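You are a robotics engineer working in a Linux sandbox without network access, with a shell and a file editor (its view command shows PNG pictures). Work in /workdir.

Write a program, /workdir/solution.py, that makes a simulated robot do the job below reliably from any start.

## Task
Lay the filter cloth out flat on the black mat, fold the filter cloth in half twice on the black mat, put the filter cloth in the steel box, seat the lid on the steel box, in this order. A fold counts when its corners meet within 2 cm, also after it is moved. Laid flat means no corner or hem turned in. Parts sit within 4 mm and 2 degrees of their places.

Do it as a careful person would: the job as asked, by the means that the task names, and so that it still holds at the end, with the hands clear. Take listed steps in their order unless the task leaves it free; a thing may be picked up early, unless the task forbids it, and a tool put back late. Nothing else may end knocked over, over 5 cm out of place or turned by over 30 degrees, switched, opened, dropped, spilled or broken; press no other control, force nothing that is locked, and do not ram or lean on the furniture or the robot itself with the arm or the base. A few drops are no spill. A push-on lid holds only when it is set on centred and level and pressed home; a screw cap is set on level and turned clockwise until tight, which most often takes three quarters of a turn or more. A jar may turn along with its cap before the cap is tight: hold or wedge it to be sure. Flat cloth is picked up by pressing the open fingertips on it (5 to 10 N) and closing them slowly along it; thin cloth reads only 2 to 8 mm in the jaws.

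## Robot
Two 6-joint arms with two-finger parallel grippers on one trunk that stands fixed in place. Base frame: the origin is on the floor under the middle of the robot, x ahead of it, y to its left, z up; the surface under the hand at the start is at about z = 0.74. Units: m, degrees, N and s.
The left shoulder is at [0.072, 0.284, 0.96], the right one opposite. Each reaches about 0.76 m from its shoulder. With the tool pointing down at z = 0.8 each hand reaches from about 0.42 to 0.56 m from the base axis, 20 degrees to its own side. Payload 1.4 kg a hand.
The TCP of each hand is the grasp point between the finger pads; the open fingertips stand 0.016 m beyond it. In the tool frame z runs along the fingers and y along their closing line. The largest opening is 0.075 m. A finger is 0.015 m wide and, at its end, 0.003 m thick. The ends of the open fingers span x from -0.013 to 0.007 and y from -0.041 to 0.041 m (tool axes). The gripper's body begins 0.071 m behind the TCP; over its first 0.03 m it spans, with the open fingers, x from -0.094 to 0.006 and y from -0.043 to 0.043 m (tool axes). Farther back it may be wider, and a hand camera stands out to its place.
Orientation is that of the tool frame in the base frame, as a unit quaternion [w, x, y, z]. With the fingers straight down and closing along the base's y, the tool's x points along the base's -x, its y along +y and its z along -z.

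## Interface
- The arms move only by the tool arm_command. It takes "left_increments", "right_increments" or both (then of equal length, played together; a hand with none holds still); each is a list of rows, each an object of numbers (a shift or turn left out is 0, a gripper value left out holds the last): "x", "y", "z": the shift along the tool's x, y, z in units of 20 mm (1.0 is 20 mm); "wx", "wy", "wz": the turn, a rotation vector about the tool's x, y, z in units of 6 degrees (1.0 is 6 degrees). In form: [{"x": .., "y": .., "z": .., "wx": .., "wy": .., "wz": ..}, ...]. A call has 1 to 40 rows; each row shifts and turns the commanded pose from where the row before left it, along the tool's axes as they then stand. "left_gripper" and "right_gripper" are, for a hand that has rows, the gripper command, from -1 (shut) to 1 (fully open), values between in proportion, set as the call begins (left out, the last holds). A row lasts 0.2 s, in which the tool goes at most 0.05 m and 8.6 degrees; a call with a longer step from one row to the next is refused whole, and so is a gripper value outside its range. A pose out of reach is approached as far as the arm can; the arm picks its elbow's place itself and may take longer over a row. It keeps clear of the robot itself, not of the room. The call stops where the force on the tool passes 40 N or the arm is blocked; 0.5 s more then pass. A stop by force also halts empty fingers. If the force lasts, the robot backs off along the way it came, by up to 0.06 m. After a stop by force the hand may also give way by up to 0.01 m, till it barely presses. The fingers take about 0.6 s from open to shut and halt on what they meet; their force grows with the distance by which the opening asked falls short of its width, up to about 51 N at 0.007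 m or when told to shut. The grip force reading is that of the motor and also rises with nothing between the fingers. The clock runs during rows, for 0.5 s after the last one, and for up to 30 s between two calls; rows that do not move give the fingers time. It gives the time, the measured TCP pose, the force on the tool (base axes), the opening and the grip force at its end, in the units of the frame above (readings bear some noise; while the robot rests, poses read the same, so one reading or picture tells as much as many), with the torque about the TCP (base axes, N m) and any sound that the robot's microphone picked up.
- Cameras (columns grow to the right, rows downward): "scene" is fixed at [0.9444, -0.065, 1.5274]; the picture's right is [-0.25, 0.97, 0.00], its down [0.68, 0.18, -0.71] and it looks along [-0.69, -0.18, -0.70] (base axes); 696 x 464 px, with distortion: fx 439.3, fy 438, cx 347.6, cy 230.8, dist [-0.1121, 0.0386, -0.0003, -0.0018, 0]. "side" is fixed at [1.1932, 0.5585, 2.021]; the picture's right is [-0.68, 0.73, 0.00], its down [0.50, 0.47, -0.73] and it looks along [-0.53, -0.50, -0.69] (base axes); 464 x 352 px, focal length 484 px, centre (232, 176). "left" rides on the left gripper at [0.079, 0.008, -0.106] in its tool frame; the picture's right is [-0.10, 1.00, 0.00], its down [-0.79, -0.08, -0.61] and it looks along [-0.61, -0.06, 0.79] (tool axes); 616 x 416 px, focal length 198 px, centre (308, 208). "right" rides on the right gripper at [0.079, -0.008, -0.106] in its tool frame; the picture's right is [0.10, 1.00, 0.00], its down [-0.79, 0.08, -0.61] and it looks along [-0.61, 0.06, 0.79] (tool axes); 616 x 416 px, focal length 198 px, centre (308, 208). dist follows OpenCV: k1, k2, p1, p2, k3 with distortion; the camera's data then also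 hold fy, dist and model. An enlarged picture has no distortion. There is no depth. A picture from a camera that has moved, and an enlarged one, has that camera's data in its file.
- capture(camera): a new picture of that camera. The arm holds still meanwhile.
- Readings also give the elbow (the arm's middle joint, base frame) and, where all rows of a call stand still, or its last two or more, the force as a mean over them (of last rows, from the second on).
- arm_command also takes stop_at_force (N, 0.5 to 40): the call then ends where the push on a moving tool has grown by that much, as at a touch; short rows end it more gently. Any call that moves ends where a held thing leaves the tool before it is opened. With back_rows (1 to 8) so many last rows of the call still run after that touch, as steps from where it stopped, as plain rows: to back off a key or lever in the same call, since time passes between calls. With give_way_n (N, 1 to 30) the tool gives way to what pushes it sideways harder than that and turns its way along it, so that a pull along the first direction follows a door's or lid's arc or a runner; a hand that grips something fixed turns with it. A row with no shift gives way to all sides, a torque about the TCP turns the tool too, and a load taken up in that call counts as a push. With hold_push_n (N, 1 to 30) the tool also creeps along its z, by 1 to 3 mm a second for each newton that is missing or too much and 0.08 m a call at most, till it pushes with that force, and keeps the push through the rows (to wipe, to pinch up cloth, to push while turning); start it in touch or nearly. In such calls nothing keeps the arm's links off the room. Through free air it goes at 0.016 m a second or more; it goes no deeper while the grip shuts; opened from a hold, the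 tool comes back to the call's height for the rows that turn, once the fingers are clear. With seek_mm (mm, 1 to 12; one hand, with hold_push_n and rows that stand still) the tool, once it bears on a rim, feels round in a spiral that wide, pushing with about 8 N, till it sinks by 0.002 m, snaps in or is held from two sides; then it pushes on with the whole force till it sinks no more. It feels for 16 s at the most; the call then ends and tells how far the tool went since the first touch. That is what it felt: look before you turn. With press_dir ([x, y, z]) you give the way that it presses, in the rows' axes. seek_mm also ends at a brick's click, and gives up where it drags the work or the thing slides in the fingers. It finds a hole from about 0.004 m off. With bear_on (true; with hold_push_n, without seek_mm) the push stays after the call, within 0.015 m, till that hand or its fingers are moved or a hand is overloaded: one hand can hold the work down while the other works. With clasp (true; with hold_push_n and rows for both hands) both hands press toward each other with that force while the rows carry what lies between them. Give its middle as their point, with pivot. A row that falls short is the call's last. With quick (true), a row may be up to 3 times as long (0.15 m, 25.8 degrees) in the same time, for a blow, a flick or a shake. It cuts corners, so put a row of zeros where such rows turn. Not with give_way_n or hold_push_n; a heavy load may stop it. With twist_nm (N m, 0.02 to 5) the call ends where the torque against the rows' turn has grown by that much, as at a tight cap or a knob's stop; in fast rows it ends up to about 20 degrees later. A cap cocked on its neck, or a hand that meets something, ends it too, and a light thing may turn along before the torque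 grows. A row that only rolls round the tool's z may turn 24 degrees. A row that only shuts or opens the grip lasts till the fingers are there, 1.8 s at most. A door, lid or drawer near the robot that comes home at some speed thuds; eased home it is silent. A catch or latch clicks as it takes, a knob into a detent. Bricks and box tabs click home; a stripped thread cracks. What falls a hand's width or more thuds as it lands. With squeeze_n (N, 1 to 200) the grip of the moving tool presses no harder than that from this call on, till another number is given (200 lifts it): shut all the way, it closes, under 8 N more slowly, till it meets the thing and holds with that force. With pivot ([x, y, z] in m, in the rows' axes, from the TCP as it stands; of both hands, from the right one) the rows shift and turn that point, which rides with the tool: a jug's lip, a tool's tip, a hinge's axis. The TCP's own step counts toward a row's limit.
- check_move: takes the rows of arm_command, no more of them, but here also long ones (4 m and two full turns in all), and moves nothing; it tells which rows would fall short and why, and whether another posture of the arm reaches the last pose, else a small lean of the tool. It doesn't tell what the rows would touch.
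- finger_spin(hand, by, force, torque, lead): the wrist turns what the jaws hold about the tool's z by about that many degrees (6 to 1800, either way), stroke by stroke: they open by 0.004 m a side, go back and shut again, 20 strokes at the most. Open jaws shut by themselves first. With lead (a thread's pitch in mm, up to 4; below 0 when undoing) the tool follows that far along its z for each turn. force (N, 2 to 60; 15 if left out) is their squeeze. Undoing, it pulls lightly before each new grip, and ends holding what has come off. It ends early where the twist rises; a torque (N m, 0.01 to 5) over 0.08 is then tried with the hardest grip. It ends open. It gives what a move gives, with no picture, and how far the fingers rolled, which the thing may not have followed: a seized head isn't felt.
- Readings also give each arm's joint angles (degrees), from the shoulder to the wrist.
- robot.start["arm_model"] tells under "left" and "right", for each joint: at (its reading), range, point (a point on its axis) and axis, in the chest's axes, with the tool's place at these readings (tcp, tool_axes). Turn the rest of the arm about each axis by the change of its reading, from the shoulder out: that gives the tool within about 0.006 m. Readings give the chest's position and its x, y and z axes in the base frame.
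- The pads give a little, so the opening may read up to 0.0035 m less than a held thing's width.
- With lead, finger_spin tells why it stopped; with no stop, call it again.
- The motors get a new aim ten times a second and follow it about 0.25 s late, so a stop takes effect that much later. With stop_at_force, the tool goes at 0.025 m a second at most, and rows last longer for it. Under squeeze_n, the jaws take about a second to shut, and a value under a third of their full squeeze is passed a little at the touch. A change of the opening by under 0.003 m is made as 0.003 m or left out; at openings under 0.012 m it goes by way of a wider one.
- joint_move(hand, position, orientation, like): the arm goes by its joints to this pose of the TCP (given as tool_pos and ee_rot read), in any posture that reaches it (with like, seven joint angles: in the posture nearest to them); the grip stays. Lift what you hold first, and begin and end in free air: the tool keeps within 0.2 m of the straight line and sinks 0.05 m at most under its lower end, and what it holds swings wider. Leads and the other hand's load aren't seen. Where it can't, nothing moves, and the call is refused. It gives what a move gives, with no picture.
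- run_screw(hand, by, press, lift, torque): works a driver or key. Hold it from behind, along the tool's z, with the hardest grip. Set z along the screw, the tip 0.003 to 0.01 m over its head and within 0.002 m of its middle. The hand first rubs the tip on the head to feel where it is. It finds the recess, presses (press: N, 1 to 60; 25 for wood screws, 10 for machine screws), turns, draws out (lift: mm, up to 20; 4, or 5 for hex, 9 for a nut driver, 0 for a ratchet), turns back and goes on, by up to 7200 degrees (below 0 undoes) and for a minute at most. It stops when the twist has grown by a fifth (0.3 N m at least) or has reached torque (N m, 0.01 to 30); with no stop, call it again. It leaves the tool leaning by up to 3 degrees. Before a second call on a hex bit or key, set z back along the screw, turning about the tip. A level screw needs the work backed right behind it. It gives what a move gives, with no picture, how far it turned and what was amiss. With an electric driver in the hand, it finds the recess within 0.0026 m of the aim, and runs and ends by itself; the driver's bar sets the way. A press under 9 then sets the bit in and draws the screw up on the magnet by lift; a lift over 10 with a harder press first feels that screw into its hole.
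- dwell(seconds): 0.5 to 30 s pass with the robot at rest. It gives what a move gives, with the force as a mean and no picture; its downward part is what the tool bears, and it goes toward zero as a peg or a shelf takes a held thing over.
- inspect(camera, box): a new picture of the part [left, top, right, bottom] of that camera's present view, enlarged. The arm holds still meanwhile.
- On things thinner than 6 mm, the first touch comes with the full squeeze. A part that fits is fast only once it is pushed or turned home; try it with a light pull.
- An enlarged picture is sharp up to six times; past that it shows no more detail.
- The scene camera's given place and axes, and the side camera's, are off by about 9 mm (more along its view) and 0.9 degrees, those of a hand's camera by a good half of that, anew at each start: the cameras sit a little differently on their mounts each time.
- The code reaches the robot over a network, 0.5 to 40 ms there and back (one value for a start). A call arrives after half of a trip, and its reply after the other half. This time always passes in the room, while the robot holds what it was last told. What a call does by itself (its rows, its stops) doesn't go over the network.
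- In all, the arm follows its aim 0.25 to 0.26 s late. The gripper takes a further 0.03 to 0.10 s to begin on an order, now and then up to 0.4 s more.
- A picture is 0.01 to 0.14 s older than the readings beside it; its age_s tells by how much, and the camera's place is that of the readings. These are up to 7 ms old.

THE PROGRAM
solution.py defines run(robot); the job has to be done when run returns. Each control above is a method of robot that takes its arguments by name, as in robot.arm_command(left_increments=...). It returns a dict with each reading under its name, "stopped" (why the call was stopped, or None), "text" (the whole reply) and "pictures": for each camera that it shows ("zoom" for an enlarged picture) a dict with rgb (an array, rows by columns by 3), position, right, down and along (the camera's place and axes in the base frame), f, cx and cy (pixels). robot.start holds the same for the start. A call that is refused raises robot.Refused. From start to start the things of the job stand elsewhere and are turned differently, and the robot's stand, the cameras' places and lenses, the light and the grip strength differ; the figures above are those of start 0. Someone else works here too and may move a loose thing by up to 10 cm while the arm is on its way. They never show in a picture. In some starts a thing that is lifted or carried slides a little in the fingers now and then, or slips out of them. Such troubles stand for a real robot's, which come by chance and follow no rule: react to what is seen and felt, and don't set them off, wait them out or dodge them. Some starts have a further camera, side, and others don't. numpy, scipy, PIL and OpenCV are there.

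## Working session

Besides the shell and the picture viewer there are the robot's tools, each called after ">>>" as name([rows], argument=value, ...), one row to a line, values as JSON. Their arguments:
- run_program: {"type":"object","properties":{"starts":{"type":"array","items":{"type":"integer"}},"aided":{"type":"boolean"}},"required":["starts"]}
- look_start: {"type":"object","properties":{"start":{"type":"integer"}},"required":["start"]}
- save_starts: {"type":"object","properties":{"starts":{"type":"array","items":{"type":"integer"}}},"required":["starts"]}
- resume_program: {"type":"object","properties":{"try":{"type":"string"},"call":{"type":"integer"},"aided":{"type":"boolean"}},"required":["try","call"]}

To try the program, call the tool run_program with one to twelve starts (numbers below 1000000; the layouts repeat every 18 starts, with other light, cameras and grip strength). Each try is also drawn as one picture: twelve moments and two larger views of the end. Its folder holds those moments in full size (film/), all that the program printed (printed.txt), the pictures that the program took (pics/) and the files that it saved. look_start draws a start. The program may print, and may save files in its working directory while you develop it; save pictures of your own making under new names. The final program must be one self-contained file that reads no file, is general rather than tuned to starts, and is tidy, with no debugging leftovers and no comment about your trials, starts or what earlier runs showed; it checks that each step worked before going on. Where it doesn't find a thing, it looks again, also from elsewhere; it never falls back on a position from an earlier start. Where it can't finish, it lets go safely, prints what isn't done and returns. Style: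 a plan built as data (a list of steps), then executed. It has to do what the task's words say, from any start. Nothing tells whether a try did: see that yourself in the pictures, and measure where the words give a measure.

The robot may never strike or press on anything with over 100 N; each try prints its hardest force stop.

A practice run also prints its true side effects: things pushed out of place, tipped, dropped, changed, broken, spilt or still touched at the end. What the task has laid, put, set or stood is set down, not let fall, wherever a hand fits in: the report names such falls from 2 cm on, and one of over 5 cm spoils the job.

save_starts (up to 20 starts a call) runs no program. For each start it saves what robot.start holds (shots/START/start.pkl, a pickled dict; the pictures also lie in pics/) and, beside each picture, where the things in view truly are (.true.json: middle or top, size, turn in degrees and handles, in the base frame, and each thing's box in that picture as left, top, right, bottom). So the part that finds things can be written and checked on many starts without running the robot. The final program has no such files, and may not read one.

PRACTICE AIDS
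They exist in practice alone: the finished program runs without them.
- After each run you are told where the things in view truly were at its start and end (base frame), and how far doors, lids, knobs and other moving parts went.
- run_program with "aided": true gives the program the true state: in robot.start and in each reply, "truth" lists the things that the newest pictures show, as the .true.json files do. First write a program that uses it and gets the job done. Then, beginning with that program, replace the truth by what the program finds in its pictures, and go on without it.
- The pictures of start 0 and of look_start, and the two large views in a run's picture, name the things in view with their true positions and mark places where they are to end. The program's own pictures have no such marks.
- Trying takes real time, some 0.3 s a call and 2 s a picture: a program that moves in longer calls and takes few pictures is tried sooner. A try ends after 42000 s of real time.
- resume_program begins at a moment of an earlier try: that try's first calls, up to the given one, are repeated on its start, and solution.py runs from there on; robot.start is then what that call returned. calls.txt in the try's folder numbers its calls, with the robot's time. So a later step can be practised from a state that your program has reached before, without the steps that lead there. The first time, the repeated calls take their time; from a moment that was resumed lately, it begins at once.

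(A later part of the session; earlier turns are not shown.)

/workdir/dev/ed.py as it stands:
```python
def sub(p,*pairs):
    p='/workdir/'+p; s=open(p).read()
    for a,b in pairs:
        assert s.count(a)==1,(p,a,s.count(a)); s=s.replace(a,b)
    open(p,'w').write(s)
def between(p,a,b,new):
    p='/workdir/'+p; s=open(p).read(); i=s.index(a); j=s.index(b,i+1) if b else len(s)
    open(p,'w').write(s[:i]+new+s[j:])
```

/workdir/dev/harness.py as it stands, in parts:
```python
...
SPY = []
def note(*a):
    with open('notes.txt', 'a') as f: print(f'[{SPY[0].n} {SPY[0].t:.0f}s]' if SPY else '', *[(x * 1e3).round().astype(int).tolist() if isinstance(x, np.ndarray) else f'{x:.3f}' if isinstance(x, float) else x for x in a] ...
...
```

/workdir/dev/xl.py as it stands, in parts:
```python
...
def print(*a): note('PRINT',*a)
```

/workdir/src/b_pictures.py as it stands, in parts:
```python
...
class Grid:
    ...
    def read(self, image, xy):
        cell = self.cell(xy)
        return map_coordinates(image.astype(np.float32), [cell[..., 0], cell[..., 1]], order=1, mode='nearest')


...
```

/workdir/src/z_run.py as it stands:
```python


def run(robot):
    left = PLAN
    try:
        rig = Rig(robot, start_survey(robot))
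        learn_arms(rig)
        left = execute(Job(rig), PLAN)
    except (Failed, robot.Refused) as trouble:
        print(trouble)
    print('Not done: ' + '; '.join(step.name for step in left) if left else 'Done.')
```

```bash
cd /workdir && ls && ls src dev && wc -l src/*.py && cat dev/harness.py && cat dev/xl.py && cat dev/x11.py && cat dev/build.py
```

```text
dev
pics
runs
shots
solution.py
src
start0
dev:
an1.py
an10.py
an11.py
an12.py
an13.py
an14.py
an15.py
an16.py
an17.py
an18.py
an19.py
an2.py
an20.py
an21.py
an22.py
an23.py
an24.py
an25.py
an26.py
an27.py
an28.py
an29.py
an3.py
an30.py
an31.py
an32.py
an33.py
an34.py
an35.py
an4.py
an5.py
an6.py
an7.py
an8.py
an9.py
base0.py
build.py
caldata.pkl
calres.pkl
dry.py
ed.py
fake.py
harness.py
k1.py
k2.py
k3.py
k4.py
k5.py
kin.py
last.sh
lay.py
limits.pkl
load.py
m_scene0.png
m_scene1.png
m_scene2.png
mean_left.png
mean_right.png
mont.py
pl.py
pl2.py
q1.py
q2.py
q3.py
q4.py
q5.py
q6.py
sh.py
sh2.py
t.png
t1.png
t2.png
tile.py
tk.py
tk2.py
vis0.py
x1.py
x10.py
x11.py
x2.py
x3.py
x4.py
x5.py
x6.py
x7.py
x8.py
x9.py
xl.py
xp.py

src:
a_geometry.py
b_pictures.py
c_survey.py
d_motion.py
e_setup.py
f_cloth_vision.py
f_steel_vision.py
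g_cloth_hands.py
h_cloth_steps.py
i_box.py
j_lid.py
y_job.py
z_run.py
   146 src/a_geometry.py
   173 src/b_pictures.py
   167 src/c_survey.py
   374 src/d_motion.py
    53 src/e_setup.py
   136 src/f_cloth_vision.py
   167 src/f_steel_vision.py
   219 src/g_cloth_hands.py
   272 src/h_cloth_steps.py
    74 src/i_box.py
   198 src/j_lid.py
    96 src/y_job.py
    11 src/z_run.py
  2086 total


# ================= dev harness
import pickle, time, base64, zlib
np.set_printoptions(precision=3, suppress=True, linewidth=200)
def pack(sv):
    d = dict(sv.__dict__); d['fixed'] = {k: {**v, 'rgb': v['rgb'].shape} for k, v in d['fixed'].items()}
    return pickle.dumps(d)
def unpack(b):
    sv = Survey.__new__(Survey); sv.__dict__.update(pickle.loads(b))
    sv.fixed = {k: {**v, 'rgb': np.zeros(v['rgb'], np.uint8)} for k, v in sv.fixed.items()}
    return sv
class Spy:
    def __init__(s, robot, n=0):
        s.robot, s.start, s.Refused, s.n, s.log, s.rig, s.extra, s.truth, s.t = robot, robot.start, robot.Refused, n, [], None, None, robot.start.get('truth'), 0
        s.states = {}
    def __getattr__(s, name):
        f = getattr(s.robot, name)
        def g(**k):
            if s.rig is not None:
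                s.states[s.n] = dict(survey=pack(s.rig.survey), hands=[dict(aim=s.aims[i], goal=h.goal, load=s.loads[i], opening=h.opening) for i, h in enumerate(s.rig.hands)])
            r = f(**k); s.n += 1; s.t = r.get('time_s', s.t)
            if s.rig is not None: s.aims = [h.aim.copy() for h in s.rig.hands]; s.loads = [h.load.copy() for h in s.rig.hands]
            if r.get('truth'): s.truth = r['truth']
            s.log.append(dict(n=s.n, name=name, args=k, reply=dict(r), x=None if s.rig is None else s.rig.survey.x.copy(), aims=getattr(s, 'aims', None)))
            if name == 'arm_command':
                odd = [l for l in r['text'].split('\n') if not l.startswith(('left_', 'right_', 'chest', 'time_s', 'truth', 'stops so far')) and 'joints allow' not in l]
                if odd: note('!!', ' '.join(odd)[:130])
            return r
        return g
    def attach(s, rig):
        s.rig = rig; s.aims = [h.aim.copy() for h in rig.hands]; s.loads = [h.load.copy() for h in rig.hands]
    def thing(s, name):
        return next((t for t in s.truth if t['name'] == name), None)
    def save(s):
        if s.rig is not None:
            s.states[s.n] = dict(survey=pack(s.rig.survey), hands=[dict(aim=h.aim, goal=h.goal, load=h.load, opening=h.opening) for h in s.rig.hands])
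        for e in s.log:
            for p in e['reply'].get('pictures', {}).values():
                if not isinstance(p['rgb'], bytes): p['rgb'] = cv2.imencode('.jpg', p['rgb'][:, :, ::-1], [cv2.IMWRITE_JPEG_QUALITY, 97, cv2.IMWRITE_JPEG_SAMPLING_FACTOR, cv2.IMWRITE_JPEG_SAMPLING_FACTOR_444])[1].tobytes()
        pickle.dump(dict(log=s.log, states=s.states, start=s.start, extra=dict(mat=s.mat, more=s.extra)), open('log.pkl', 'wb'))
def dev_rig(robot):
    if RESUME is None:
        spy = Spy(robot); survey = start_survey(spy); rig = Rig(spy, survey); spy.attach(rig)
        spy.mat = spy.thing('black mat') if spy.truth else None
        return spy, rig, False
    R = pickle.loads(zlib.decompress(base64.b64decode(RESUME)))
    def off(r): return abs(r[2]['time_s'] - robot.start.get('time_s', r[2]['time_s'])) + norm(np.subtract(r[2]['right_tool_pos'], robot.start.get('right_tool_pos', r[2]['right_tool_pos'])))
    n, st, start = min(R, key=off)
    spy = Spy(robot, n); survey = unpack(st['survey'])
    spy.start = {**start, **{k: v for k, v in robot.start.items()}, 'truth': start['truth']}; spy.mat = start.get('mat'); spy.truth = start['truth']
    rig = Rig(spy, survey)
    for h, d in zip(rig.hands, st['hands']): h.__dict__.update(d)
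    spy.attach(rig)
    return spy, rig, True
def to_mat(spy, p):
    m = spy.mat; p = np.array(p, float)
    return (p - [m['top'][0], m['top'][1], 0]) @ about_z(rad(m['yaw'] + 90))
SPY = []
def note(*a):
    with open('notes.txt', 'a') as f: print(f'[{SPY[0].n} {SPY[0].t:.0f}s]' if SPY else '', *[(x * 1e3).round().astype(int).tolist() if isinstance(x, np.ndarray) else f'{x:.3f}' if isinstance(x, float) else x for x in a], file=f)
def say(spy, *a): note(*a)
def stage(tag, scoops=None, margin=None):
    spy = SPY[0]; rig = spy.rig; n0 = spy.n
    if scoops:
        if margin: rig.fixed_views([s.hand.tip for s in scoops], margin)
        elif spy.truth: [spy.inspect(camera=s.hand.name,box=[238,140,378,234]) for s in scoops]
    T = next((t for e in spy.log[::-1][:(spy.n - n0 if scoops else 7)] for t in e['reply'].get('truth') or [] if t['name'] == 'filter cloth'), None)
    if T is None: return note('==', tag, *[f'w{s.hand.width * 1e4:.0f}' for s in scoops or []])
    C = to_mat(spy, T['own_corners'])
    if not scoops: return note('==', tag, 'open', T['lies_open'], 'top', T['top_z'], C - [0, 0, MAT_Z], 'D', np.sort([norm(C[i] - C[j]) for i in range(4) for j in range(i)]))
    out = []
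    for s in scoops:
        t, A = s.hand.pose(); k = np.argsort(norm(C - t, axis=1))[:s.layers]
        out += [f'{s.hand.name[0]} w{s.hand.width * 1e4:.0f} z{(t[2] - MAT_Z) * 1e3:.0f} pinch {(s.pinch - s.xy) @ s.inward * 1e3:.0f} tool', (C[k] - t) @ A]
    note('  ', tag, *out)
def run(robot):
    spy, rig, resumed = dev_rig(robot); SPY[:] = [spy]
    try: experiment(spy, rig, resumed)
    except Exception:
        import traceback; note(traceback.format_exc())
    spy.save()
LIDS=np.array([[0.263, -0.644], [0.659, -0.388], [0.683, -0.403], [0.705, -0.352], [0.706, -0.343], [0.647, -0.348], [0.618, -0.231], [0.623, -0.29], [0.678, -0.251], [0.73, -0.211], [0.639, -0.254], [0.581, -0.254], [0.667, -0.355], [0.643, -0.302], [0.608, -0.395], [0.644, -0.39], [0.686, -0.363], [0.642, -0.254]])
def layout(spy):
    t=spy.thing('steel lid'); return int(norm(LIDS-t['centre'][:2],axis=1).argmin())
def last_truth(spy,name):
    return next((t for e in spy.log[::-1] for t in e['reply'].get('truth') or [] if t['name']==name),None) or next(t for t in spy.start['truth'] if t['name']==name)
def true_square(spy,name,half=.103,height=.048):
    t=last_truth(spy,name); return Square(to_mat(spy,t['centre']),rad(t['yaw']-spy.mat['yaw']),half,height)
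VARIANT=dict(wide=.03,long=.035,fill=.8,corner=1)
def fresh_truth(name):
    spy=SPY[0]
    for cam in (None,'scene','left','right'):
        if cam: spy.capture(camera=cam)
        for e in spy.log[::-1]:
            if e['name'] not in('capture','inspect'): break
            t=next((t for t in e['reply'].get('truth') or [] if t['name']==name),None)
            if t: return t
    return last_truth(spy,name)
def dq(s,T): return 'None' if s is None else f'{((s.middle-T.middle)*1e3).round(1)} {np.degrees(wrap(s.yaw-T.yaw,np.pi/2)):.1f}d z{(s.height-T.height)*1e3:.1f} sl{np.degrees(s.slope).round(1)}'
def true_lid():
    spy=SPY[0]; t=fresh_truth('steel lid'); s=Square(to_mat(spy,t['centre']),rad(t['yaw']-spy.mat['yaw']),.105,t['centre'][2]-.801+.0515); s.t=t; return s
def stage_lid(tag,a,b=None,aim=None):
    spy=SPY[0]
    if not spy.truth: return note('  ',tag,a.middle,None if b is None else dq(b,a))
    T=true_lid(); B=true_square(spy,'steel box'); B.height=.0515
    note('  ',tag,'| true-box',dq(T,B).split(' sl')[0],'tilt',T.t['tilt'],'| thought',dq(a,T),*(['| aim',aim-B.middle,'box',B.middle] if aim is not None else ['| seen',dq(b,T)]))
def stage_box(tag,b):
    if SPY[0].truth: note('  ',tag,dq(b,true_square(SPY[0],'steel box')))
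    else: note('  ',tag,b and b.middle)
def stage_things(job):
    spy=SPY[0]
    if not spy.truth: return note('   things',job.lid.middle,job.lid.height,job.box.middle)
    L=true_lid(); B=true_square(spy,'steel box')
    if max(norm(job.lid.middle-L.middle),norm(job.box.middle-B.middle),abs(job.lid.height-L.height))>.003 or not job.lid.half: note('   THINGS lid',dq(job.lid,L),job.lid.half,'box',dq(job.box,B))
def print(*a): note('PRINT',*a)
def experiment(spy,rig,resumed):
    global TIME_LIMIT
    TIME_LIMIT=430
    n=layout(spy); VARIANT['corner']=1 if n in (1,4,7,9,11,12,14,17,3,6) else -1; note(n,VARIANT)
    learn_arms(rig); left=execute(Job(rig),PLAN); note('LEFT',[s.name for s in left])
# build.py exp.py [run_dir call]...  -> dev solution ; build.py final -> final solution
import sys,glob,pickle,base64,zlib
src=''.join(open(f).read() for f in sorted(glob.glob('/workdir/src/[a-y]_*.py')))
if sys.argv[1]=='final':
    out=''.join(l for l in (src+open('/workdir/src/z_run.py').read()).splitlines(True) if not l.lstrip().startswith(('note(','stage(','stage_')))
else:
    res=None
    if len(sys.argv)>2:
        R=[]
        for run,n in zip(sys.argv[2::2],map(int,sys.argv[3::2])):
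            D=pickle.load(open(f'/workdir/runs/{run}/log.pkl','rb'))
            st={k:v for k,v in D['start'].items() if k not in('pictures','text')}; T={t['name']:t for t in st.get('truth') or []}
            for e in D['log']:
                if e['n']<=n: st.update({k:v for k,v in e['reply'].items() if k not in('pictures','text')}); T.update({t['name']:t for t in e['reply'].get('truth') or []})
            st['truth']=list(T.values())
            if 'mat' not in st: st['mat']=next((t for t in D['start'].get('truth',[]) if t['name']=='black mat'),None)
            R.append((n,D['states'][n],st))
        res=base64.b64encode(zlib.compress(pickle.dumps(R))).decode()
    out=src+open('/workdir/dev/harness.py').read()+f'RESUME={res!r}\n'+open('/workdir/dev/xl.py').read()+open(sys.argv[1]).read()
compile(out,'s','exec');open('/workdir/solution.py','w').write(out)
```

```bash
cd /workdir && python3 - <<'E'
import sys; sys.path.insert(0,'dev')
from ed import sub
sub('dev/harness.py',("with open('notes.txt', 'a') as f: print(f'[{SPY[0].n}","with open('notes.txt', 'a') as f: builtins.print(f'[{SPY[0].n}"),("import pickle, time, base64, zlib","import pickle, time, base64, zlib, builtins"))
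E
python3 dev/build.py dev/x11.py && cd /tmp && python3 -c "
import sys; sys.path.insert(0,'/workdir'); import solution as s; s.note('a',1.0); s.print('x'); print(open('notes.txt').read())"; rm -f /tmp/notes.txt; cd /workdir; cat src/a_geometry.py src/b_pictures.py src/c_survey.py
```

```text
 a 1.000
 PRINT x

"""Spread a filter cloth on the mat, fold it twice, box it and seat the lid.

Lengths are in metres and angles in radians. Places are held in the mat frame:
the origin is on the floor under the mat's middle, x points to the wall, y to the left.
"""
import re
from collections import Counter, namedtuple
from contextlib import suppress
from functools import cached_property
from itertools import permutations

import cv2
import numpy as np
from scipy.interpolate import interp1d
from scipy.ndimage import gaussian_filter1d, map_coordinates, minimum_filter1d
from scipy.optimize import least_squares
from scipy.spatial.transform import Rotation

rad = np.radians
norm = np.linalg.norm

MAT_Z = 0.742
MAT_HALF = np.array([0.215, 0.200])
TABLE_SIDES = np.array([0.364, 0.455, 0.245, 0.465])
SIDE_NORMALS = np.array([[1., 0, 0], [0, 1, 0], [-1, 0, 0], [0, -1, 0]])
UP = np.array([0., 0, 1])


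class Failed(Exception):
    """A step cannot be finished."""


# ---------------------------------------------------------------- geometry

def turn(vector):
    return cv2.Rodrigues(np.asarray(vector, float))[0]


def turn_vector(matrix):
    return Rotation.from_matrix(matrix).as_rotvec()


def about_z(angle):
    return turn([0, 0, angle])


def unit(vector):
    vector = np.asarray(vector, float)
    return vector / np.maximum(norm(vector, axis=-1, keepdims=True), 1e-12)


def heading(vector):
    return np.arctan2(vector[1], vector[0])


def direction(angle):
    return np.array([np.cos(angle), np.sin(angle)])


def left_of(vector):
    return np.stack([-vector[..., 1], vector[..., 0]], -1)


def wrap(angle, period=2 * np.pi):
    return (angle + period / 2) % period - period / 2


def at(xy, height=0.0):
    """The point at this height over the mat's surface."""
    return np.array([xy[0], xy[1], MAT_Z + height])


class Square:
    """A square block: its middle, the heading of one side, half its side, and the height and slope of its top."""

    def __init__(self, middle, yaw, half, height=0.0, slope=(0.0, 0.0)):
        self.middle, self.yaw, self.half, self.height = np.array(middle[:2]), wrap(yaw, np.pi / 2), half, height
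        self.slope = np.array(slope)

    def top(self, xy):
        """The points of its top's plane over these places."""
        return np.concatenate([xy, MAT_Z + self.height + (xy - self.middle) @ self.slope[:, None]], -1)

    def local(self, points):
        return (np.asarray(points)[..., :2] - self.middle) @ about_z(self.yaw)[:2, :2]

    def corners(self):
        return self.middle + self.half * np.array([[1, 1], [-1, 1], [-1, -1], [1, -1]]) @ about_z(-self.yaw)[:2, :2]

    def outside(self, points):
        """How far the points lie outside the square, seen from above; negative inside."""
        beyond = np.abs(self.local(points)) - self.half
        return norm(np.maximum(beyond, 0), axis=-1) + np.minimum(beyond.max(-1), 0)

    def gaps(self, balls):
        """How far each ball (x, y, z, radius) is from the walls."""
        return np.hypot(self.outside(balls), np.maximum(balls[:, 2] - MAT_Z - self.height, 0)) - balls[:, 3]


# ---------------------------------------------------------------- arm kinematics

SHOULDER_OFFSET, UPPER_ARM, FOREARM, FOREARM_BEND, WRIST_LINK = 0.02, 0.264, 0.25224, rad(13.76), 0.074
WRIST_TO_TCP = np.array([0.044, 0, 0.1663])
TCP_TO_TIP = np.array([-0.001, 0, 0.0185])
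FINGERS_DOWN = np.diag([-1., 1, -1])
JOINT_LOW = rad([-140, -80, 26, -84, -80, -113])
JOINT_HIGH = rad([140, 112, 168, 84, 80, 113])


def chain(q):
    """Elbow, wrist pitch joint, wrist centre, TCP and tool axes, from the arm's foot."""
    swing = about_z(q[0])
    elbow = np.array([SHOULDER_OFFSET + UPPER_ARM * np.sin(q[1]), 0, UPPER_ARM * np.cos(q[1])])
    slope = q[1] + q[2] - FOREARM_BEND
    joint = elbow + FOREARM * np.array([np.sin(slope), 0, np.cos(slope)])
    pitch = swing @ turn([0, q[1] + q[2] + q[3] - np.pi, 0])
    axes = pitch @ turn([q[4], 0, 0]) @ about_z(q[5]) @ FINGERS_DOWN
    wrist = swing @ joint - WRIST_LINK * pitch[:, 2]
    return swing @ elbow, swing @ joint, wrist, wrist + axes @ WRIST_TO_TCP, axes


def solve_chain(tcp, axes):
    """Joint angles for a TCP pose; the elbow angle goes negative where it is too far."""
    wrist = tcp - axes @ WRIST_TO_TCP
    swing = heading(wrist)
    local = about_z(-swing) @ axes @ FINGERS_DOWN
    pitch = np.arctan2(local[0, 2], local[2, 2])
    side = -np.arcsin(np.clip(local[1, 2], -1, 1))
    roll = np.arctan2(local[1, 0], local[1, 1])
    out = np.hypot(*wrist[:2]) + WRIST_LINK * np.sin(pitch) - SHOULDER_OFFSET
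    high = wrist[2] + WRIST_LINK * np.cos(pitch)
    cosine = (out ** 2 + high ** 2 - UPPER_ARM ** 2 - FOREARM ** 2) / (2 * UPPER_ARM * FOREARM)
    bend = np.arccos(np.clip(cosine, -1, 1))
    lift = np.arctan2(out, high) - np.arctan2(FOREARM * np.sin(bend), UPPER_ARM + FOREARM * np.cos(bend))
    elbow = bend + FOREARM_BEND - max(cosine - 1, 0)
    return np.array([swing, lift, elbow, pitch + np.pi - lift - elbow, side, roll])


def stiction(q):
    """How far each joint trails its aim; the shoulder's friction grows with its load."""
    return rad([0.44, max(0.85 + 0.9 * np.sin(q[1]), 0.6), 1.1, 1.25, 1.05, 0.95])


def joint_room(q):
    """The smallest distance of any joint from the end of its working range."""
    return min((q - JOINT_LOW).min(), (JOINT_HIGH - q).min())


# ---------------------------------------------------------------- pictures

WOOD_TINT = np.array([0.225, 0.33])
CLOTH_TINT = np.array([0.06, 0.18])
GRIPPER_TINT = np.array([0.035, 0.035])
GRIPPER_OUTLINE = np.array([[-0.36, -0.22], [-0.86, 0.40], [-0.62, 0.85], [-0.45, 1.1], [0.45, 1.1],
                            [0.62, 0.85], [0.86, 0.40], [0.36, -0.22]])


class View:
    """One picture with its lens and its camera's pose in the mat frame."""

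    def __init__(self, camera, data):
        self.camera, self.rgb = camera, data['rgb']
        self.focal = np.array([data['f'], data.get('fy', data['f'])])
        self.centre = np.array([data['cx'], data['cy']])
        self.lens = np.array(data.get('dist', np.zeros(5)), float)
        self.read_place = np.array(data['position'], float)
        self.read_axes = Rotation.from_matrix(np.column_stack([data['right'], data['down'], data['along']])).as_matrix()
        self.place, self.axes = self.read_place, self.read_axes
        self.white = np.zeros(2)
        self.q, self.hidden = None, np.zeros(self.rgb.shape[:2], bool)
        self.logs = np.log(cv2.GaussianBlur(self.rgb.astype(np.float32), (0, 0), 0.8) + 4)

    def project(self, points, pose=None):
        place, axes = pose or (self.place, self.axes)
        local = (np.asarray(points, float) - place) @ axes
        flat = local[..., :2] / np.maximum(local[..., 2:], 1e-3)
        if self.lens.any():
            k1, k2, p1, p2, k3 = self.lens
            x, y = flat[..., 0], flat[..., 1]
            r2 = np.minimum(x * x + y * y, 2.0)
            gain = 1 + k1 * r2 + k2 * r2 ** 2 + k3 * r2 ** 3
            flat = np.stack([x * gain + 2 * p1 * x * y + p2 * (r2 + 2 * x * x),
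                             y * gain + p1 * (r2 + 2 * y * y) + 2 * p2 * x * y], -1)
        return flat * self.focal + self.centre

    def rays(self, pixels):
        pixels = np.asarray(pixels, float)
        flat = (pixels - self.centre) / self.focal
        if self.lens.any():
            flat = cv2.undistortPoints(flat.reshape(-1, 1, 2), np.eye(3), self.lens).reshape(flat.shape)
        return unit(np.concatenate([flat, np.ones_like(flat[..., :1])], -1) @ self.axes.T)

    def on_plane(self, pixels, z=MAT_Z):
        rays = self.rays(pixels)
        return self.place + rays * (z - self.place[2]) / np.minimum(rays[..., 2:], -1e-3)

    def inside(self, pixels, margin=1):
        height, width = self.rgb.shape[:2]
        return ((pixels > margin) & (pixels < np.array([width, height]) - margin)).all(-1)

    def sample(self, image, pixels):
        return map_coordinates(image, [pixels[..., 1] - 0.5, pixels[..., 0] - 0.5], order=1, mode='nearest')

    def tint(self):
        """Log colour ratios red/green and green/blue, free of the camera's colour cast."""
        return self.logs[..., :2] - self.logs[..., 1:] - self.white.astype(np.float32)

    def wood(self):
        tint = self.tint()
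        return (tint[..., 0] > 0.145) & (tint[..., 1] > 0.22) & (tint[..., 0] < 0.36) & (tint[..., 1] < 0.5)

    def grey(self):
        return (np.abs(self.tint() - 0.015) < 0.085).all(-1)

    def clear_of_gripper(self):
        """False where a hand camera may see its own gripper."""
        mask = np.ones(self.rgb.shape[:2], np.uint8)
        if self.q is not None:
            cv2.fillPoly(mask, [np.int32(GRIPPER_OUTLINE * self.focal + self.centre)], 0)
        return mask > 0


class Grid:
    """A raster on a level plane; rows run along x and columns along y."""

    def __init__(self, low, high, step):
        self.low, self.step = np.array(low, float), step
        self.xy = np.stack(np.meshgrid(*[np.arange(a, b, step) for a, b in zip(low, high)], indexing='ij'), -1)

    def cell(self, xy):
        return (np.asarray(xy)[..., :2] - self.low) / self.step

    def place(self, cell):
        return self.low + np.asarray(cell) * self.step

    def draw(self, view, image, z=MAT_Z, outside=0.0):
        """The image as it would look from straight above, were all of it at height z."""
        points = np.concatenate([self.xy, np.full_like(self.xy[..., :1], z)], -1)
        pixels = (view.project(points) - 0.5).astype(np.float32)
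        return cv2.remap(image.astype(np.float32), pixels[..., 0], pixels[..., 1], cv2.INTER_LINEAR,
                         borderValue=(outside,) * 3)

    def read(self, image, xy):
        cell = self.cell(xy)
        return map_coordinates(image.astype(np.float32), [cell[..., 0], cell[..., 1]], order=1, mode='nearest')


def find_mat(view):
    """The mat's middle and turn in the base frame, and the camera's colour cast."""
    grid = Grid((-0.5, -1.2), (1.4, 1.0), 0.01)
    tints = grid.draw(view, view.tint(), outside=-9)[45:135, 50:180].reshape(-1, 2)
    counts, a, b = np.histogram2d(*tints.T, bins=30, range=[[0.05, 0.45], [0.15, 0.55]])
    i, j = np.unravel_index(cv2.GaussianBlur(counts, (0, 0), 1).argmax(), counts.shape)
    view.white = view.white + np.array([a[i:i + 2].mean(), b[j:j + 2].mean()]) - WOOD_TINT
    wood = view.wood()
    dark = view.grey() & (view.logs[..., 1] < np.median(view.logs[..., 1][wood]) - 0.4)
    wood, dark = grid.draw(view, wood), grid.draw(view, dark)
    best = (-np.inf,)
    for angle in rad(np.arange(-80, 81, 2.5)):
        xy = Grid((-0.62, -0.62), (0.625, 0.625), 0.01).xy @ about_z(angle)[:2, :2]
        beyond = (xy @ SIDE_NORMALS[:, :2].T - TABLE_SIDES).max(-1)
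        mat = (np.abs(xy) < MAT_HALF).all(-1)
        wood_shape = ((beyond < 0) & ~mat) * 1.0 - 2.0 * mat - 1.0 * ((beyond > 0.02) & (beyond < 0.08))
        score = (cv2.matchTemplate(wood, np.float32(wood_shape), cv2.TM_CCORR)
                 + cv2.matchTemplate(dark, np.float32(mat), cv2.TM_CCORR))
        cell = np.unravel_index(score.argmax(), score.shape)
        if score[cell] > best[0]:
            best = (score[cell], grid.place(np.array(cell) + 62), angle)
    if best[0] < 2000:
        return None
    return best[1], best[2]


def measure_white(view):
    """Set the view's colour cast from what it shows of the mat and the table; False if too little."""
    xy = Grid((-0.24, -0.45), (0.35, 0.45), 0.01).xy.reshape(-1, 2)
    pixels = view.project(np.c_[xy, np.full(len(xy), MAT_Z)])
    seen = view.inside(pixels)
    xy, (columns, rows) = xy[seen], pixels[seen].astype(int).T
    tint, clear = view.tint()[rows, columns], view.clear_of_gripper()[rows, columns]
    on_mat = (np.abs(xy) < MAT_HALF - 0.02).all(1) & view.grey()[rows, columns] & clear
    on_wood = (np.abs(xy) > MAT_HALF + 0.02).any(1) & view.wood()[rows, columns]
    casts = np.vstack([tint[on_mat], tint[on_wood] - WOOD_TINT])
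    if len(casts) < 150:
        return False
    view.white = view.white + np.median(casts, 0)
    return True


def find_sides(view, reach, table):
    """Points on the sides of the mat (0-3) and the table (4-7), each with its pixel and normal."""
    redness = np.exp(view.logs[..., 0] - view.white[0]) - np.exp(view.logs[..., 2] + view.white[1])
    wood, grey = view.wood().astype(np.float32), view.grey().astype(np.float32)
    clear = view.clear_of_gripper().astype(np.float32)
    steps = np.arange(-reach - 4, reach + 4.1, 0.5)
    found = []
    for side in range(8):
        sides, z = (np.tile(MAT_HALF, 2), MAT_Z) if side < 4 else (table, MAT_Z - 0.002)
        outward, along = SIDE_NORMALS[side % 4], SIDE_NORMALS[(side + 1) % 4]
        if side >= 4 and view.place @ outward > sides[side % 4] - 0.01:
            continue
        spots = np.linspace(0.015 - sides[(side + 3) % 4], sides[(side + 1) % 4] - 0.015, 32)
        points = outward * sides[side % 4] + spots[:, None] * along + z * UP
        pixels = view.project(points)
        normals = left_of(unit(view.project(points + 1e-3 * along) - pixels))
        to_wood = view.project(points + 1e-3 * outward * (1 if side < 4 else -1)) - pixels
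        normals *= np.sign((to_wood * normals).sum(1))[:, None]
        lines = pixels[:, None] + steps[:, None] * normals[:, None]
        value, is_wood, is_grey, usable = (view.sample(image, lines) for image in (redness, wood, grey, clear))
        usable = usable * view.inside(lines)
        fit = is_wood[:, 14:] * is_grey[:, :-14] * usable[:, 14:] * usable[:, :-14]
        rise = (value[:, 8:-6] - value[:, 6:-8]) * (fit > 0.7) / (1 + (steps[7:-7] / reach) ** 2)
        for i in np.flatnonzero((rise.max(1) > 2) & ((points - view.place) @ view.axes[:, 2] > 0.05)):
            k = rise[i].argmax() + 7
            ramp = value[i, k - 5:k + 6]
            if ramp[-1] - ramp[0] > 15:
                offset = steps[k - 5] + 0.5 * (((ramp[-1] - ramp) / (ramp[-1] - ramp[0])).sum() - 0.5)
                found.append(np.r_[side, points[i], pixels[i] + offset * normals[i], normals[i]])
    return np.array(found).reshape(-1, 8)


# ---------------------------------------------------------------- self-calibration

FINGER_ENDS = np.array([[0.005, -0.039, 0.016], [0.005, 0.039, 0.016]])
HANDS = ('left', 'right')


def robust_fit(residuals, covariance, guess, noise):
    """Most likely parameters under a Gaussian prior round zero and heavy-tailed residuals."""
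    prior, x = np.linalg.inv(covariance), guess.copy()
    start = residuals(x)
    slopes = np.array([(residuals(x + 1e-5 * e) - start) / 1e-5 for e in np.eye(len(x))]).T
    for _ in range(8):
        error = residuals(x)
        weight = 1 / (noise ** 2 + (1.4 * error) ** 2)
        information = prior + (slopes.T * weight) @ slopes
        x = x - np.linalg.solve(information, prior @ x + (slopes.T * weight) @ error)
    return x, np.linalg.inv(information)


class Survey:
    """A Kalman estimate of how the stand, the cameras and the joints truly sit, learnt from pictures."""

    def __init__(self, start, mat_middle, mat_turn):
        stand = np.r_[-about_z(-mat_turn)[:2, :2] @ mat_middle, -mat_turn]
        camera = [0.007] * 3 + [rad(0.7)] * 3
        arm = [rad(1.5)] * 6 + [0.002] * 3 + [rad(0.8)] * 3 + [0.004] * 3 + [rad(0.5)] * 3
        parts = [('stand', stand, [0.03, 0.03, rad(3)]), ('table', TABLE_SIDES, [0.008] * 4),
                 ('scene', np.zeros(6), camera), ('side', np.zeros(6), camera),
                 ('left', np.zeros(18), arm), ('right', np.zeros(18), arm)]
        ends = np.cumsum([len(mean) for _, mean, _ in parts])
        self.part = {name: np.arange(end - len(mean), end) for (name, mean, _), end in zip(parts, ends)}
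        self.x = np.concatenate([mean for _, mean, _ in parts])
        self.covariance = np.diag(np.concatenate([spread for _, _, spread in parts]) ** 2)
        self.foot, self.mount, self.white, self.fixed = {}, {}, {}, {}
        chest = np.array(start['chest position'])
        for name in HANDS:
            model, view = start['arm_model'][name], View(name, start['pictures'][name])
            axes = Rotation.from_matrix(np.transpose(model['tool_axes'])).as_matrix()
            self.foot[name] = chest + np.r_[model['point'][0][:2], 0]
            self.mount[name] = (axes.T @ (view.read_place - chest - model['tcp']), axes.T @ view.read_axes)
            body = view.tint()[int(0.92 * len(view.rgb)):, int(view.centre[0]) - 25:int(view.centre[0]) + 25]
            self.white[name] = np.median(body.reshape(-1, 2), 0) - GRIPPER_TINT

    def stand(self, x=None):
        tx, ty, angle = (self.x if x is None else x)[self.part['stand']]
        return np.array([tx, ty, 0]), about_z(angle)

    def foot_pose(self, name, x=None):
        x = self.x if x is None else x
        shift, swing = self.stand(x)
        own = x[self.part[name]]
        return shift + swing @ (self.foot[name] + own[6:9]), swing @ turn(own[9:12])

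    def tool_pose(self, name, q, x=None):
        x = self.x if x is None else x
        foot, lean = self.foot_pose(name, x)
        tcp, axes = chain(q + x[self.part[name]][:6])[3:]
        return foot + lean @ tcp, lean @ axes

    def joints_for(self, name, tcp, axes):
        foot, lean = self.foot_pose(name)
        return solve_chain(lean.T @ (tcp - foot), lean.T @ axes) - self.x[self.part[name]][:6]

    def mount_pose(self, name, x=None):
        own = (self.x if x is None else x)[self.part[name]]
        return self.mount[name][0] + own[12:15], turn(own[15:18]) @ self.mount[name][1]

    def camera_pose(self, view, x):
        if view.q is None:
            shift, swing = self.stand(x)
            own = x[self.part[view.camera]]
            return shift + swing @ (view.read_place + own[:3]), swing @ turn(own[3:]) @ view.read_axes
        tcp, axes = self.tool_pose(view.camera, view.q, x)
        place, camera_axes = self.mount_pose(view.camera, x)
        return tcp + axes @ place, axes @ camera_axes

    def view(self, camera, data):
        view = View(camera, data)
        view.white = self.white.get(camera, np.zeros(2))
        if camera in HANDS:
            place, camera_axes = self.mount[camera]
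            axes = view.read_axes @ camera_axes.T
            view.q = solve_chain(view.read_place - axes @ place - self.foot[camera], axes)
        view.place, view.axes = self.camera_pose(view, self.x)
        return view

    def slopes(self, function, names):
        """How a function of the estimate changes with the named parts of it."""
        slopes = np.zeros((len(function(self.x)), len(self.x)))
        for i in np.concatenate([self.part[name] for name in names]):
            step = np.eye(len(self.x))[i] * 1e-5
            slopes[:, i] = (function(self.x + step) - function(self.x - step)) / 2e-5
        return slopes

    def absorb(self, slopes, before, change, after):
        """Take in that a linear function of the estimate, spread as before, proved to be change, spread as after."""
        gain = self.covariance @ slopes.T @ np.linalg.inv(before)
        self.x = self.x + gain @ change
        self.covariance = self.covariance - gain @ (before - after) @ gain.T

    def register(self, view):
        """Fit the view's pose to the sides of the mat and the table, and learn from it."""
        place, axes, table = view.place, view.axes, self.x[self.part['table']]

        def deviation(x):
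            other_place, other_axes = self.camera_pose(view, x)
            return np.r_[other_place - place, turn_vector(other_axes @ axes.T), x[self.part['table']] - table]

        def pose(change):
            return place + change[:3], turn(change[3:6]) @ axes

        slopes = self.slopes(deviation, ('stand', 'table', view.camera))
        play = [0.0002] * 3 + [rad(0.01)] * 3 if view.q is None else [0.0012] * 3 + [rad(0.2)] * 3
        before = slopes @ self.covariance @ slopes.T + np.diag(np.r_[play, [0.001] * 4] ** 2)
        spread = np.sqrt(before.diagonal())
        widest = np.clip(2.5 * view.focal[0] * (spread[:3].max() / (place[2] - MAT_Z) + spread[3:6].max()), 6, 26)
        change = np.zeros(10)
        for reach in (widest, widest / 2.5, 3):
            view.place, view.axes = pose(change)
            found = find_sides(view, round(reach), table + change[6:])
            if len(found) < 15:
                view.place, view.axes = place, axes
                return False
            side, found_at = found[:, 0].astype(int), change[6:].copy()

            def residuals(trial):
                moved = ((side >= 4) * (trial[6:] - found_at)[side % 4])[:, None] * SIDE_NORMALS[side % 4]
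                return ((view.project(found[:, 1:4] + moved, pose(trial)) - found[:, 4:6]) * found[:, 6:]).sum(1)

            change, after = robust_fit(residuals, before, change, max(reach / 5, 0.8))
        if np.median(np.abs(residuals(change))) > 0.7 or change @ np.linalg.solve(before, change) > 45:
            view.place, view.axes = place, axes
            return False
        self.absorb(slopes, before, change, after)
        view.place, view.axes = pose(change)
        return True

    def register_fingers(self, name, views):
        """Learn where a hand's camera sits from the open fingers, which stay dark in every view."""
        view = views[0]
        bright = np.max([v.logs[..., 1] for v in views], 0)

        def ends(x):
            return view.project(FINGER_ENDS, self.mount_pose(name, x)).ravel()

        seen = []
        for u, v in ends(self.x).reshape(2, 2).astype(int):
            patch = cv2.resize(np.exp(bright[v - 20:v + 40, u - 24:u + 24]), None, fx=4, fy=4,
                               interpolation=cv2.INTER_CUBIC)
            dark, light = np.percentile(patch[160:], 10), np.median(patch[:80])
            _, labels, stats, _ = cv2.connectedComponentsWithStats(np.uint8(patch < 0.55 * dark + 0.45 * light))
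            if light < 1.6 * dark or len(stats) < 2:
                return False
            rows, columns = np.nonzero(labels == 1 + stats[1:, cv2.CC_STAT_AREA].argmax())
            if rows.min() == 0:
                return False
            seen += [u - 24 + (columns[rows < rows.min() + 6].mean() + 0.5) / 4, v - 20 + rows.min() / 4 - 0.5]
        slopes, noise = self.slopes(ends, (name,)), np.eye(4) * 0.8 ** 2
        before = slopes @ self.covariance @ slopes.T
        share = before @ np.linalg.inv(before + noise)
        surprise = seen - ends(self.x)
        if surprise @ np.linalg.solve(before + noise, surprise) > 30:
            return False
        self.absorb(slopes, before, share @ surprise, before - share @ before)
        return True
```

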